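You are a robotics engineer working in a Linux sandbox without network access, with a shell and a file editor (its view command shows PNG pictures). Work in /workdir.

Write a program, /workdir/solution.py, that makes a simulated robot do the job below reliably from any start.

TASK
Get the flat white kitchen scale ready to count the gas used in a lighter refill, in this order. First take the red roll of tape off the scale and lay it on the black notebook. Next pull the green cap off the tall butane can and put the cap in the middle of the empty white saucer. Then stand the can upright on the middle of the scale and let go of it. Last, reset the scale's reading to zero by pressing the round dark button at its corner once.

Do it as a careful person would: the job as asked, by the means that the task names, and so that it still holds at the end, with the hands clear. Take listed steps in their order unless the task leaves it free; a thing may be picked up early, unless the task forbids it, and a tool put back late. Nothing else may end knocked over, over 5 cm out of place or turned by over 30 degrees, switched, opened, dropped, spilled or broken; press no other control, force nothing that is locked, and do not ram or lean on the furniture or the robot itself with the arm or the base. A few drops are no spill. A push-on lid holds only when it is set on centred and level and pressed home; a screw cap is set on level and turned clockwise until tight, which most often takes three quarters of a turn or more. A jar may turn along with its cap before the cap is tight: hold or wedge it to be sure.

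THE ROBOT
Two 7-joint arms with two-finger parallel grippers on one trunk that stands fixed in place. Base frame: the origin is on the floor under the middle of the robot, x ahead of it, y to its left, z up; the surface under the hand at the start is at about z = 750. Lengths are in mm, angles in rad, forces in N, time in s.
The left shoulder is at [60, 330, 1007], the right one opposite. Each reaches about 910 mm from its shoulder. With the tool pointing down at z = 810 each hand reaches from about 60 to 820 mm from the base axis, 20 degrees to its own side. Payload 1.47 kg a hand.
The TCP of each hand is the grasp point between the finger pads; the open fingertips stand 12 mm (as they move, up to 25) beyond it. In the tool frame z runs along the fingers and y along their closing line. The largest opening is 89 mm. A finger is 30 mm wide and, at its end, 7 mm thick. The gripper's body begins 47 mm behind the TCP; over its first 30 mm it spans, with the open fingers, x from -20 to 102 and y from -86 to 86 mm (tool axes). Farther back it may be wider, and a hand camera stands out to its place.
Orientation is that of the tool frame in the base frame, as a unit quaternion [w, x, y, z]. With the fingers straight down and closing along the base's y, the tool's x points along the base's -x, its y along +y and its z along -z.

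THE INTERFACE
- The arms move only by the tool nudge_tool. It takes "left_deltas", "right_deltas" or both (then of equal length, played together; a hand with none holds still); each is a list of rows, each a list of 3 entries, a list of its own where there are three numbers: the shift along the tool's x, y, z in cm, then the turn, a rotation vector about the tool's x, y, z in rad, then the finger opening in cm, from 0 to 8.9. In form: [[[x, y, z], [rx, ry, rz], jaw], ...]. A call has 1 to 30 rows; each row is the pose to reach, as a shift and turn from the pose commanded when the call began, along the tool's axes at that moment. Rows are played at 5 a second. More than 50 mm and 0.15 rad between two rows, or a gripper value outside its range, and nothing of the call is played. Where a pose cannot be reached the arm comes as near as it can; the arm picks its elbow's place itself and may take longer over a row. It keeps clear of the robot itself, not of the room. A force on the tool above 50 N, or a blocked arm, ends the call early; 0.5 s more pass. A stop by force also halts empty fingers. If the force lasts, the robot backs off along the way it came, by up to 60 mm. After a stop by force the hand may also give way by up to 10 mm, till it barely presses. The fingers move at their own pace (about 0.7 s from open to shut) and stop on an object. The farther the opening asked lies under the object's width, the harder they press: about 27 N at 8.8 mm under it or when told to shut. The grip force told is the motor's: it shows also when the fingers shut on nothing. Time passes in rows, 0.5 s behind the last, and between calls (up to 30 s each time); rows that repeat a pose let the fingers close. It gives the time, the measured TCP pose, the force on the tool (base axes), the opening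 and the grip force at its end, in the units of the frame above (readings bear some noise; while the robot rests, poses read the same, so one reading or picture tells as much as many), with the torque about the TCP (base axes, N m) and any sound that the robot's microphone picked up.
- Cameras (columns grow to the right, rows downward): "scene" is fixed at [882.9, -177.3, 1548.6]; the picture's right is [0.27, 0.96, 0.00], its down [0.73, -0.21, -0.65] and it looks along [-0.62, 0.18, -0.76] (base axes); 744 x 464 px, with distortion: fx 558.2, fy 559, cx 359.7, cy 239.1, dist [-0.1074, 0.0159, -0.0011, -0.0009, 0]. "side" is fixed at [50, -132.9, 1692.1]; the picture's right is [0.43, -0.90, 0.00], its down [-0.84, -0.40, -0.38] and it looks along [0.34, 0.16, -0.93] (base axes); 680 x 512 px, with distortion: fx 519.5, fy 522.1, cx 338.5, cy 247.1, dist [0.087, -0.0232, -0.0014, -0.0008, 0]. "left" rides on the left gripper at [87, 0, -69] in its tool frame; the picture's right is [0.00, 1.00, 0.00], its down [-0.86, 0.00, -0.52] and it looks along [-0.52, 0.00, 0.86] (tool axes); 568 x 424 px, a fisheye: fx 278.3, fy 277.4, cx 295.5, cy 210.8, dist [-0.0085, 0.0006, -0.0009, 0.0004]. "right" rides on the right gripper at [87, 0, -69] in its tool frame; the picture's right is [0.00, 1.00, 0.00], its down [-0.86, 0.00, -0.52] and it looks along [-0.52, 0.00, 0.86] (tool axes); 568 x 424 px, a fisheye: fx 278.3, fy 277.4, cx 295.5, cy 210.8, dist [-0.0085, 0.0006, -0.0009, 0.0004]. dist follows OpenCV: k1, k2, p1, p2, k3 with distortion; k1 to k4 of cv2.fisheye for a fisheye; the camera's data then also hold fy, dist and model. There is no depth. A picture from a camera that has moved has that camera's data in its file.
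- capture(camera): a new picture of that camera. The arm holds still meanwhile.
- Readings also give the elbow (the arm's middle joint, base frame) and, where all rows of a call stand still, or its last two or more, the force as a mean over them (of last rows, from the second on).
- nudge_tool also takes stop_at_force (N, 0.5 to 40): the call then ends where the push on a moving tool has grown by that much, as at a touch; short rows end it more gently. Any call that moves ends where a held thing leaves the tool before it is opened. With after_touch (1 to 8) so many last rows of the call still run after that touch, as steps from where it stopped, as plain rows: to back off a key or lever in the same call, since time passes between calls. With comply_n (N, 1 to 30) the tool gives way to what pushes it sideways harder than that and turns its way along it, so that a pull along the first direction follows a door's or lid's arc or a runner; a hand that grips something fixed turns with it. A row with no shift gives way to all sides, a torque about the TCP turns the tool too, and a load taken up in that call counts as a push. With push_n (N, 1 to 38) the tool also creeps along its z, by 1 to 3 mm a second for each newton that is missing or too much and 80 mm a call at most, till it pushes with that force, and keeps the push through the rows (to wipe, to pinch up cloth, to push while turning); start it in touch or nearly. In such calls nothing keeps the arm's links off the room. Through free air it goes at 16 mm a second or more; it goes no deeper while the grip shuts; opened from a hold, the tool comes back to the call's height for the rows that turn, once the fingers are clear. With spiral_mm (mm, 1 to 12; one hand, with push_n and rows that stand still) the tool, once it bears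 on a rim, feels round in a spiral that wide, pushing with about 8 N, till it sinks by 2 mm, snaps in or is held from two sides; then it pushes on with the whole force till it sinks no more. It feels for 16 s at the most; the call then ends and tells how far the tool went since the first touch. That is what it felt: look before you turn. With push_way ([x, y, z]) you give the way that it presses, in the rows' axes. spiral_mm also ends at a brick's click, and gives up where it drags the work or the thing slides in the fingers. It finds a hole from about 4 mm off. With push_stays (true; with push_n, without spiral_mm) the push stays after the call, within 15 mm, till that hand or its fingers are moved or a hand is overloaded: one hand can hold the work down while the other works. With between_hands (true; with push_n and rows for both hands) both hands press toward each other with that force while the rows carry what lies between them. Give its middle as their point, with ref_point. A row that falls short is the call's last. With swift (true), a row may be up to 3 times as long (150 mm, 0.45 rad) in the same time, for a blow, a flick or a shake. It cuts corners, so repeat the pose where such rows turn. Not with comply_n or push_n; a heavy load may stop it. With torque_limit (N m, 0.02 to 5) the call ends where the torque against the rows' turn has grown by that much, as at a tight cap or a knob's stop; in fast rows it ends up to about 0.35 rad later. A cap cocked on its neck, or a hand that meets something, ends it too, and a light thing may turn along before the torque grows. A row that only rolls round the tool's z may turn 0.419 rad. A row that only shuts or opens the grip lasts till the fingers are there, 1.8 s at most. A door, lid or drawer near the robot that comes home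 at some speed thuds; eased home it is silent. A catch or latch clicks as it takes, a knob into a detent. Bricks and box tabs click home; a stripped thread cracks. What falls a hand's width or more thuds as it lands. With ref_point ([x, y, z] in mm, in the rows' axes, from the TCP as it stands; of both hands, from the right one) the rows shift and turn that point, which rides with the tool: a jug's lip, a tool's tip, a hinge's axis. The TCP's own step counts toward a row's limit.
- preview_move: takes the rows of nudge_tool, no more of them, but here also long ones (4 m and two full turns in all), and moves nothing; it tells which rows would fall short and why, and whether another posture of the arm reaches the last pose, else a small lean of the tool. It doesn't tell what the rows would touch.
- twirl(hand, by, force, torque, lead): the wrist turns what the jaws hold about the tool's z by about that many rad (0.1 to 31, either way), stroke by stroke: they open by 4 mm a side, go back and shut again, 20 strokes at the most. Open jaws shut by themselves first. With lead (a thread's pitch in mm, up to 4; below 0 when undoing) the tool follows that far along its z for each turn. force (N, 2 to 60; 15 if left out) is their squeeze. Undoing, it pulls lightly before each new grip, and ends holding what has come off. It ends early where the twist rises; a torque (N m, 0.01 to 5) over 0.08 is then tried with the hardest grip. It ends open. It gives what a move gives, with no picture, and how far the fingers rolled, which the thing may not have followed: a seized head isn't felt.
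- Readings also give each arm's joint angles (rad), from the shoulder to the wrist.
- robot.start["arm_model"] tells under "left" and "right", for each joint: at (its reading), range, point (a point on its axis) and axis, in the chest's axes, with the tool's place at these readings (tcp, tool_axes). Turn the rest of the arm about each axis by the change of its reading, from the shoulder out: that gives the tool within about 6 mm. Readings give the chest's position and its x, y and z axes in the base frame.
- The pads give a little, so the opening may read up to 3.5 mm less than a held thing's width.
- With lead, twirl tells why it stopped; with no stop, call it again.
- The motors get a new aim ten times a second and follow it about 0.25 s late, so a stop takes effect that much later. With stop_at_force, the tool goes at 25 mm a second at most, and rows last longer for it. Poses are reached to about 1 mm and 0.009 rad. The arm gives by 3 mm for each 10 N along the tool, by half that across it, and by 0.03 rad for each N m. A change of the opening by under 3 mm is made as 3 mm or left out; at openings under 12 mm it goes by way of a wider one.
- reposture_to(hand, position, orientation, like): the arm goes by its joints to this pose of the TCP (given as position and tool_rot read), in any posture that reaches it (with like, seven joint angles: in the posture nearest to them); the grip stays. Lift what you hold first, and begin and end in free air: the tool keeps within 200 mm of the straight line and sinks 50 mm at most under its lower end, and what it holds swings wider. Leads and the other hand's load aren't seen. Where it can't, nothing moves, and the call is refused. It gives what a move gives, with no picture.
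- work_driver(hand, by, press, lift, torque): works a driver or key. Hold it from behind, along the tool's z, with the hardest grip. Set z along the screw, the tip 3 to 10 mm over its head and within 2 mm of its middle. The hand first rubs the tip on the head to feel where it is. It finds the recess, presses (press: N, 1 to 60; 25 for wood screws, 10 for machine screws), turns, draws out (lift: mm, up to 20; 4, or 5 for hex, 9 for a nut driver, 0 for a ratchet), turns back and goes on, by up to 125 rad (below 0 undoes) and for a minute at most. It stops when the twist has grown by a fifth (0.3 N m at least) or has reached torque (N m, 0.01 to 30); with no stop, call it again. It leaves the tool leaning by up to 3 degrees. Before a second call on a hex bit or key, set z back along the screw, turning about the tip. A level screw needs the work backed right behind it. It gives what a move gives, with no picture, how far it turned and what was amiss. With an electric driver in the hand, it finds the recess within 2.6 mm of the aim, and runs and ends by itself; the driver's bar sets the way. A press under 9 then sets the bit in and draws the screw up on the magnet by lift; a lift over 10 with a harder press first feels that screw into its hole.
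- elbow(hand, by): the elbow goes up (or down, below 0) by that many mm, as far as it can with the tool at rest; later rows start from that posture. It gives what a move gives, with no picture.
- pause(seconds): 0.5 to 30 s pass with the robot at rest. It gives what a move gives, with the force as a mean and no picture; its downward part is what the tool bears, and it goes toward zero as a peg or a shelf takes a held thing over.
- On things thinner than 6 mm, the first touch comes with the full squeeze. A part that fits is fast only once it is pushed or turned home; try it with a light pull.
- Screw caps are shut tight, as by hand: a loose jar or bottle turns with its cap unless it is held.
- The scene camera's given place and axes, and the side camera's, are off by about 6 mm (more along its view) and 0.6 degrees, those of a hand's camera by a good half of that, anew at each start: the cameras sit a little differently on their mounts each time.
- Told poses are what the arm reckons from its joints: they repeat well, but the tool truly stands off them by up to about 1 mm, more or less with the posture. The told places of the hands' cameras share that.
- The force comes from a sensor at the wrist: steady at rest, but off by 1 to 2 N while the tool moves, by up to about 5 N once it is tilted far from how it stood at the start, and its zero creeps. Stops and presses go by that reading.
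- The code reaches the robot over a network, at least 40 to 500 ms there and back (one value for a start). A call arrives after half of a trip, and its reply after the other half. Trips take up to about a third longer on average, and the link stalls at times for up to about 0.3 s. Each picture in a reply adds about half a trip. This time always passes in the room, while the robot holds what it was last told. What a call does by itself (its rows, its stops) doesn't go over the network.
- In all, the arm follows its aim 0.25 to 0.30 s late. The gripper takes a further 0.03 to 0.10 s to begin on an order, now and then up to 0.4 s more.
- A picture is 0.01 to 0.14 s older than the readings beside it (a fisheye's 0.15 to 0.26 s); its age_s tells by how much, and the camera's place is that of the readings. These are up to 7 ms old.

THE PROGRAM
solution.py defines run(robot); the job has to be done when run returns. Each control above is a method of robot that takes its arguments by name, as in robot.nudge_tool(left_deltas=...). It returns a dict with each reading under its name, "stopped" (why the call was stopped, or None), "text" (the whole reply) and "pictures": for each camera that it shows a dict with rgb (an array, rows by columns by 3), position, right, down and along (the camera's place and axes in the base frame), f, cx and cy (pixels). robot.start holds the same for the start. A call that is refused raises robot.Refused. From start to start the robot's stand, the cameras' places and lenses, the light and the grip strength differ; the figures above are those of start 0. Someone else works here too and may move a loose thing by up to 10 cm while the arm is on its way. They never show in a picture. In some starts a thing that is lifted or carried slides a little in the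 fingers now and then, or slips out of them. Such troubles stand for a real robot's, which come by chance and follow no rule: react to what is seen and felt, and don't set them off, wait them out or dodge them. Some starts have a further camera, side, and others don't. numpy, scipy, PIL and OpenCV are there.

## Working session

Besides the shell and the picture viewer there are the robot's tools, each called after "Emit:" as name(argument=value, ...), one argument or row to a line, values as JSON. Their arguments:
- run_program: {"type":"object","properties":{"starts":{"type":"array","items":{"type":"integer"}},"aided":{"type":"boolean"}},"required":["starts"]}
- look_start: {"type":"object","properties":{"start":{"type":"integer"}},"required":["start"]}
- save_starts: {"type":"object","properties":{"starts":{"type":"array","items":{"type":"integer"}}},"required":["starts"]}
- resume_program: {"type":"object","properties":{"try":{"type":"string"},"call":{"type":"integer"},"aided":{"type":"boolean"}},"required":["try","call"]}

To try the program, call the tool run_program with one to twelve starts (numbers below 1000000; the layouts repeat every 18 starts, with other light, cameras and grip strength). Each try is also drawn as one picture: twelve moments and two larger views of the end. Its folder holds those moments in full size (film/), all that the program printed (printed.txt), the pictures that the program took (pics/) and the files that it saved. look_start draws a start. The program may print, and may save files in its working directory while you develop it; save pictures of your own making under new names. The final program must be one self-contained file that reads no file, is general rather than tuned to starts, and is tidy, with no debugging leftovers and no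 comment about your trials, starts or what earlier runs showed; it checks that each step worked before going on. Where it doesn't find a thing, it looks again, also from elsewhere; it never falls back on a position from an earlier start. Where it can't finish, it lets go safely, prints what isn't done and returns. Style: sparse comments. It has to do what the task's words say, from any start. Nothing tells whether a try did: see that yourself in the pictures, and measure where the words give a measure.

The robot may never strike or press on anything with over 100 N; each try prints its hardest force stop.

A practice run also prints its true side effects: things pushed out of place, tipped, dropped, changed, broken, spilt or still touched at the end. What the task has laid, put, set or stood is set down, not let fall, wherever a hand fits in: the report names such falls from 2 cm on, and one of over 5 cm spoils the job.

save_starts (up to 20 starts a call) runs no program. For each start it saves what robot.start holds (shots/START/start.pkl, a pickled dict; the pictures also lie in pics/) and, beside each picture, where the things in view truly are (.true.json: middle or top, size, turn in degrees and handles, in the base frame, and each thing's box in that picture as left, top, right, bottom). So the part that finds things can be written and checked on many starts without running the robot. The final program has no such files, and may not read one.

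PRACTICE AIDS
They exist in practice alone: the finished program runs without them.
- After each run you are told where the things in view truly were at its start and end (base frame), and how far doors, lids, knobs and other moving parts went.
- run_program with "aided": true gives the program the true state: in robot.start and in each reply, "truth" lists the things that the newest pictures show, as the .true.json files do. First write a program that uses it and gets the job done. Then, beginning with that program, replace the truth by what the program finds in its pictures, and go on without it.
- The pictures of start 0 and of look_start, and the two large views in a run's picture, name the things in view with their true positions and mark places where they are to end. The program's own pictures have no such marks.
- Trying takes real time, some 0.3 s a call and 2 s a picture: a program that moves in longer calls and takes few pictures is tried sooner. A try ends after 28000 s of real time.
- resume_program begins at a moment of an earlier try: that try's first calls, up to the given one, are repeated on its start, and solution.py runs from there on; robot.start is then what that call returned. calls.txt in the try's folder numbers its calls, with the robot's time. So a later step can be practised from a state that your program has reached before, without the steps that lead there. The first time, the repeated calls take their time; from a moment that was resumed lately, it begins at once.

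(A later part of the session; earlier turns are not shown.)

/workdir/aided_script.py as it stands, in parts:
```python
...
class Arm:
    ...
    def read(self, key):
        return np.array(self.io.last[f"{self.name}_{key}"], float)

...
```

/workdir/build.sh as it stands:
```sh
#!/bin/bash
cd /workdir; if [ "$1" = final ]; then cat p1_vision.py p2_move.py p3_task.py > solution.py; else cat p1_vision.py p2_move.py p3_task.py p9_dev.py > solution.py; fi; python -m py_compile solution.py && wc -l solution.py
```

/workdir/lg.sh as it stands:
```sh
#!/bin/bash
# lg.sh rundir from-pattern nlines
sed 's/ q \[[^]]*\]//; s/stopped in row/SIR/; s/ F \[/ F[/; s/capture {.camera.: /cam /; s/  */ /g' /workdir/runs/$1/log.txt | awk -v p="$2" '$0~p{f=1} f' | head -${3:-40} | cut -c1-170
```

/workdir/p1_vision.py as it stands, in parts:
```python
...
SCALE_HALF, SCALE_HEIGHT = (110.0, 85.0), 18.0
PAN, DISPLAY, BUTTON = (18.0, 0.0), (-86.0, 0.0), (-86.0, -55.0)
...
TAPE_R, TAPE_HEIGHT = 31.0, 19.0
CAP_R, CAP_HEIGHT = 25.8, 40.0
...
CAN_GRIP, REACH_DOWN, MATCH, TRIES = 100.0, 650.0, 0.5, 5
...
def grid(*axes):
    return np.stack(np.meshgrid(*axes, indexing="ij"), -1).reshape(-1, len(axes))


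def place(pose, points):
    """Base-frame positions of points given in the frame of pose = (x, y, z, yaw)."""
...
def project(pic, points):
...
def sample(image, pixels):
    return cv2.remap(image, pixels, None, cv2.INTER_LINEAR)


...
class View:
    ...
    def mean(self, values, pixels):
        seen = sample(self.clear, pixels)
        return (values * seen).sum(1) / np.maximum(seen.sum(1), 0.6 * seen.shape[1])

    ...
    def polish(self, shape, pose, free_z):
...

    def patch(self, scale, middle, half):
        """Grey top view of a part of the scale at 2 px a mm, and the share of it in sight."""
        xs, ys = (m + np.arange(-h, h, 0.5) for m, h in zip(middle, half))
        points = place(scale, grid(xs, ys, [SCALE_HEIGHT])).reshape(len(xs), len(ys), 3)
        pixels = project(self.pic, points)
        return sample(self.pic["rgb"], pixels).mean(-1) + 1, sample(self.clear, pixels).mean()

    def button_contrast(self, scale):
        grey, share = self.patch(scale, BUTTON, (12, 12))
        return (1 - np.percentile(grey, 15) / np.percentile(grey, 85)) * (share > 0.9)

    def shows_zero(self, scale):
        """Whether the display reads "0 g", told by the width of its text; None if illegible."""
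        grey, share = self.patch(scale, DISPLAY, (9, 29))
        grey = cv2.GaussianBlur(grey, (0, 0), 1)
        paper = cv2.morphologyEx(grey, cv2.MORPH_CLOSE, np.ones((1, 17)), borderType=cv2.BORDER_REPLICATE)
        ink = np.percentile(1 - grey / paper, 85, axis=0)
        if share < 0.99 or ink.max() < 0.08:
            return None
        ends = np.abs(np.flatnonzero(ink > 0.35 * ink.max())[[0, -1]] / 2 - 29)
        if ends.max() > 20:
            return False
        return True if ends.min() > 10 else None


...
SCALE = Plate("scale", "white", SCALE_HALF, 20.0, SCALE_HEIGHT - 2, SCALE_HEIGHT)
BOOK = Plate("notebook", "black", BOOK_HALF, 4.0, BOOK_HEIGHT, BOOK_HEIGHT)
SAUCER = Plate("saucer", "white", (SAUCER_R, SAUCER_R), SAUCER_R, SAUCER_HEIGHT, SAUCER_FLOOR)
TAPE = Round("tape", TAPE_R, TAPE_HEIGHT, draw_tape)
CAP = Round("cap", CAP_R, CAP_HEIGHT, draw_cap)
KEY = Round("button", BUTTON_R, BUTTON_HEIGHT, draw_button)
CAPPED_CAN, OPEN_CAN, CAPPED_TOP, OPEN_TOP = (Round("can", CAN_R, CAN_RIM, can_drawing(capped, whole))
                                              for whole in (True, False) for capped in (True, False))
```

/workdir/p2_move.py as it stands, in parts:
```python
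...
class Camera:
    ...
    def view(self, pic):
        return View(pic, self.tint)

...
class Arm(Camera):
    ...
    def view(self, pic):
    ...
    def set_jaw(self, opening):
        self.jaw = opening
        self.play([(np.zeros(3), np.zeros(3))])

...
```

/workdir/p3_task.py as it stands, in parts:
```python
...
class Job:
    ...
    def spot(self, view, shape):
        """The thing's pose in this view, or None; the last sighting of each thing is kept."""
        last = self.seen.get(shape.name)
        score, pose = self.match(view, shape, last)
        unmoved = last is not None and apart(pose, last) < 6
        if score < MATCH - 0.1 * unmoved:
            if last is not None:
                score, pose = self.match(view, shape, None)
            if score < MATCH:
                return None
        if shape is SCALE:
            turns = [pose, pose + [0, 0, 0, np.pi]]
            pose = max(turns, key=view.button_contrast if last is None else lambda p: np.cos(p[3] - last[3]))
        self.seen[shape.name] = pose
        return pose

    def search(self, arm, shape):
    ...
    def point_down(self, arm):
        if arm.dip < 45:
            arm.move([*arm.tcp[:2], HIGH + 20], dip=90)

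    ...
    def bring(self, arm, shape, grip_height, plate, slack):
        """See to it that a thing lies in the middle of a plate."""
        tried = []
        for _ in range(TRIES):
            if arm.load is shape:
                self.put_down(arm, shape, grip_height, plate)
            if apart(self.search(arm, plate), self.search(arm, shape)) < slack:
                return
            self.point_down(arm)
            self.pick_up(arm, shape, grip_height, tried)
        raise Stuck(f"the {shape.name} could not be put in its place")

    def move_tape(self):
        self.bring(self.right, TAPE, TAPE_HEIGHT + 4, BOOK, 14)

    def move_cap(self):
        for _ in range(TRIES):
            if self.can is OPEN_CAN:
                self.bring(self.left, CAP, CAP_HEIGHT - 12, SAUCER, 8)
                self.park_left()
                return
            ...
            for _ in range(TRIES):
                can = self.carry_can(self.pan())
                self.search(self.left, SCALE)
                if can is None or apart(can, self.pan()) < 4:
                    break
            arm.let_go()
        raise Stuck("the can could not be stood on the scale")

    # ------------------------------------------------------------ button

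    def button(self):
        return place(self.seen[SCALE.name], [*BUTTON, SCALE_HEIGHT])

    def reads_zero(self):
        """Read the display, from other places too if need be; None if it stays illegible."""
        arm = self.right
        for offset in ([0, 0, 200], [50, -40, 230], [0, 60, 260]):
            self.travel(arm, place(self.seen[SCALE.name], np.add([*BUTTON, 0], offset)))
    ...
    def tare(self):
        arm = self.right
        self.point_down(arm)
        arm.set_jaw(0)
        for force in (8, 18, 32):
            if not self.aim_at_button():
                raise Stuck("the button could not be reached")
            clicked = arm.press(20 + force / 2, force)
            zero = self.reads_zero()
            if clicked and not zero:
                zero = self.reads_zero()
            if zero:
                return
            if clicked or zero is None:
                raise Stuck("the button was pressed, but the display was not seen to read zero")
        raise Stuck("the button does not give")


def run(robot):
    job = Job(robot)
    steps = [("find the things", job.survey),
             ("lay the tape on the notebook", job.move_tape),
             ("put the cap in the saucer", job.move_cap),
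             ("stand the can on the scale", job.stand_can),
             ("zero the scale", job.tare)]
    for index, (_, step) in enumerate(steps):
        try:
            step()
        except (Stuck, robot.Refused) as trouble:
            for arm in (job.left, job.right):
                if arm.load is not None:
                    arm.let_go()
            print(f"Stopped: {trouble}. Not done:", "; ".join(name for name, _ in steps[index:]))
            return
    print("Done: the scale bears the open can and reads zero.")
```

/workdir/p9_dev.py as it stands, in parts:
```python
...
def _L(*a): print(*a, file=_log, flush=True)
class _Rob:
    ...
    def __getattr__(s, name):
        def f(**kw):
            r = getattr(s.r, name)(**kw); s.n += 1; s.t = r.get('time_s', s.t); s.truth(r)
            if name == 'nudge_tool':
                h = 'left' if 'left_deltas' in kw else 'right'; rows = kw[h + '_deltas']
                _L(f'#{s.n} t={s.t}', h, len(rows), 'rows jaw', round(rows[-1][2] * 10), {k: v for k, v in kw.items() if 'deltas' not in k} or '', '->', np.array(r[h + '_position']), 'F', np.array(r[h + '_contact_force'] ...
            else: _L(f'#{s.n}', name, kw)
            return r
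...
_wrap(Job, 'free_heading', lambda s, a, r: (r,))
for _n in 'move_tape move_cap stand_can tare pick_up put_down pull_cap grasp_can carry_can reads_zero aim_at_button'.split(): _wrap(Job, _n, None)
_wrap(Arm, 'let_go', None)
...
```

```bash
cd /workdir; ls runs/006_start5 runs/009_start5; for s in 2 5 8; do echo "== 006 $s"; grep -ci . runs/006_start$s/printed.txt; grep -n -i "tape" runs/006_start$s/*.txt | cut -c1-150 | head -6; done; ./lg.sh 008_start2 "move_tape" 24
```

```text
runs/006_start5:
calls.txt
data.pkl
film
film.png
log.txt
pics
printed.txt
solution.py

runs/009_start5:
calls.txt
film
film.png
log.txt
pics
printed.txt
solution.py
== 006 2
0
runs/006_start2/log.txt:6:   MOVED insulating tape [418.0, 50.0, 778.0] [418.0, 50.0, 797.0] -90.0 1 12.2
runs/006_start2/log.txt:8:   MOVED insulating tape [418.0, 50.0, 797.0] [380.0, -250.0, 798.0] -90.0 0 15.3
runs/006_start2/log.txt:10:   MOVED insulating tape [380.0, -250.0, 798.0] [381.0, -250.0, 773.0] -90.0 0 18.5
== 006 5
0
runs/006_start5/log.txt:3:   MOVED insulating tape [418.0, 50.0, 777.0] [363.0, 78.0, 777.0] -88.0 0 7.5
runs/006_start5/log.txt:5:   MOVED insulating tape [363.0, 78.0, 777.0] [337.0, 90.0, 777.0] -88.0 0 7.5
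== 006 8
0
runs/006_start8/log.txt:6:   MOVED insulating tape [418.0, 49.0, 778.0] [418.0, 49.0, 797.0] -90.0 0 12.9
runs/006_start8/log.txt:8:   MOVED insulating tape [418.0, 49.0, 797.0] [378.0, -251.0, 798.0] -90.0 0 16.7
runs/006_start8/log.txt:10:   MOVED insulating tape [378.0, -251.0, 798.0] [381.0, -250.0, 773.0] -90.0 0 20.1
== move_tape
#3 cam 'right'}
 fit notebook 0.86 [ 380. -253.4 750. ] 
#4 cam 'right'}
 fit tape 0.78 [421. 52. 757.3] 
 fit tape 0.77 [418. 48. 768.] 
== pick_up right tape 23.0 []
 free_heading 180.11459140623776
 TRUE insulating tape [370.0, 61.0, 777.0] -90.0 0 [768.0, 787.0]
#5 t=16.7 right 11 rows jaw 89 -> [418.6 48.5 831.6] F[ 0.5 0.4 -0.1] w 88.8 0.1 
 TRUE insulating tape [352.0, 65.0, 777.0] -90.0 0 [768.0, 787.0]
#6 cam 'right'}
 fit tape 0.89 [379.3 57.9 765.8] 
 fit tape 0.79 [378.7 57.9 768. ] 
 free_heading 180.11459140623776
 TRUE insulating tape [328.0, 70.0, 777.0] -90.0 0 [768.0, 787.0]
#7 t=18.4 right 2 rows jaw 89 -> [378.6 57.3 828.2] F[ 0.2 -0.3 -0.1] w 88.8 0.1 
#8 cam 'right'}
 fit tape 0.91 [327.9 70. 766.7] 
 fit tape 0.86 [327.8 69.9 768. ] 
 free_heading 210.11459140623776
#9 t=20.7 right 5 rows jaw 89 -> [328. 69.9 831. ] F[ 0.1 0.1 -0.4] w 88.8 0.1 
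#10 cam 'right'}
 fit tape 0.88 [328.3 69.4 766.7] 
```

```bash
cd /workdir && cat > ed.py <<'EOF'
def sub(f, a, b):
    s = open(f).read()
    assert s.count(a) == 1, (f, a, s.count(a))
    open(f, 'w').write(s.replace(a, b))
EOF
python - <<'EOF'
from ed import sub
sub('p1_vision.py', '''    def patch(self, scale, middle, half):
        """Grey top view of a part of the scale at 2 px a mm, and the share of it in sight."""
        xs, ys = (m + np.arange(-h, h, 0.5) for m, h in zip(middle, half))
        points = place(scale, grid(xs, ys, [SCALE_HEIGHT])).reshape(len(xs), len(ys), 3)
        pixels = project(self.pic, points)
        return sample(self.pic["rgb"], pixels).mean(-1) + 1, sample(self.clear, pixels).mean()

    def button_contrast(self, scale):
        grey, share = self.patch(scale, BUTTON, (12, 12))
        return (1 - np.percentile(grey, 15) / np.percentile(grey, 85)) * (share > 0.9)

    def shows_zero(self, scale):
        """Whether the display reads "0 g", told by the width of its text; None if illegible."""
        grey, share = self.patch(scale, DISPLAY, (9, 29))
        grey = cv2.GaussianBlur(grey, (0, 0), 1)
''', '''    def facing(self, scale):
        """The scale's pose, turned so that the button is at its corner; None if that doesn't show."""
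        turns = [scale, scale + [0, 0, 0, np.pi]]
        marks = [self.polish(KEY, np.append(place(p, [*BUTTON, SCALE_HEIGHT]), 0), False)[0] for p in turns]
        return turns[np.argmax(marks)] if max(marks) > 0.6 > min(marks) else None

    def shows_zero(self, scale):
        """Whether the display reads "0 g", told by the width of its text; None if illegible."""
        xs, ys = DISPLAY[0] + np.arange(-9, 9, 0.5), DISPLAY[1] + np.arange(-29, 29, 0.5)
        pixels = project(self.pic, place(scale, grid(xs, ys, [SCALE_HEIGHT])).reshape(len(xs), -1, 3))
        grey = cv2.GaussianBlur(sample(self.pic["rgb"], pixels).mean(-1) + 1, (0, 0), 1)
''')
sub('p1_vision.py', '''        if share < 0.99 or ink.max() < 0.08:''', '''        if sample(self.clear, pixels).mean() < 0.99 or ink.max() < 0.08:''')
sub('p3_task.py', '''        if shape is SCALE:
            turns = [pose, pose + [0, 0, 0, np.pi]]
            pose = max(turns, key=view.button_contrast if last is None else lambda p: np.cos(p[3] - last[3]))
        self.seen[shape.name] = pose
        return pose
''', '''        if shape is SCALE and last is None:
            pose = view.facing(pose)
        elif shape is SCALE and np.cos(pose[3] - last[3]) < 0:
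            pose = pose + [0, 0, 0, np.pi]
        if pose is not None:
            self.seen[shape.name] = pose
        return pose
''')
sub('p3_task.py', '''    def move_tape(self):
        self.bring(self.right, TAPE, TAPE_HEIGHT + 4, BOOK, 14)

    def move_cap(self):
        for _ in range(TRIES):
            if self.can is OPEN_CAN:
                self.bring(self.left, CAP, CAP_HEIGHT - 12, SAUCER, 8)
''', '''    def move_tape(self, slack=14):
        self.bring(self.right, TAPE, TAPE_HEIGHT + 4, BOOK, slack)

    def move_cap(self, slack=8):
        for _ in range(TRIES):
            if self.can is OPEN_CAN:
                self.bring(self.left, CAP, CAP_HEIGHT - 12, SAUCER, slack)
''')
sub('p3_task.py', '''    # ------------------------------------------------------------ button
''', '''    def recheck(self):
        self.point_down(self.right)
        self.move_tape(25)
        self.move_cap(18)

    # ------------------------------------------------------------ button
''')
sub('p3_task.py', '''        self.point_down(arm)
        arm.set_jaw(0)
''', '''        arm.set_jaw(0)
''')
sub('p3_task.py', '''             ("zero the scale", job.tare)]''', '''             ("check the tape and the cap", job.recheck),
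             ("zero the scale", job.tare)]''')
sub('p9_dev.py', "else: _L(f'#{s.n}', name, kw)", "else: _L(f'#{s.n}', name, kw if name != 'reposture_to' else (kw['hand'], r[kw['hand'] + '_position'], r[kw['hand'] + '_joint angles']))")
sub('p9_dev.py', "'move_tape move_cap", "'recheck move_tape move_cap")
EOF
./build.sh
```

```text
897 solution.py
```

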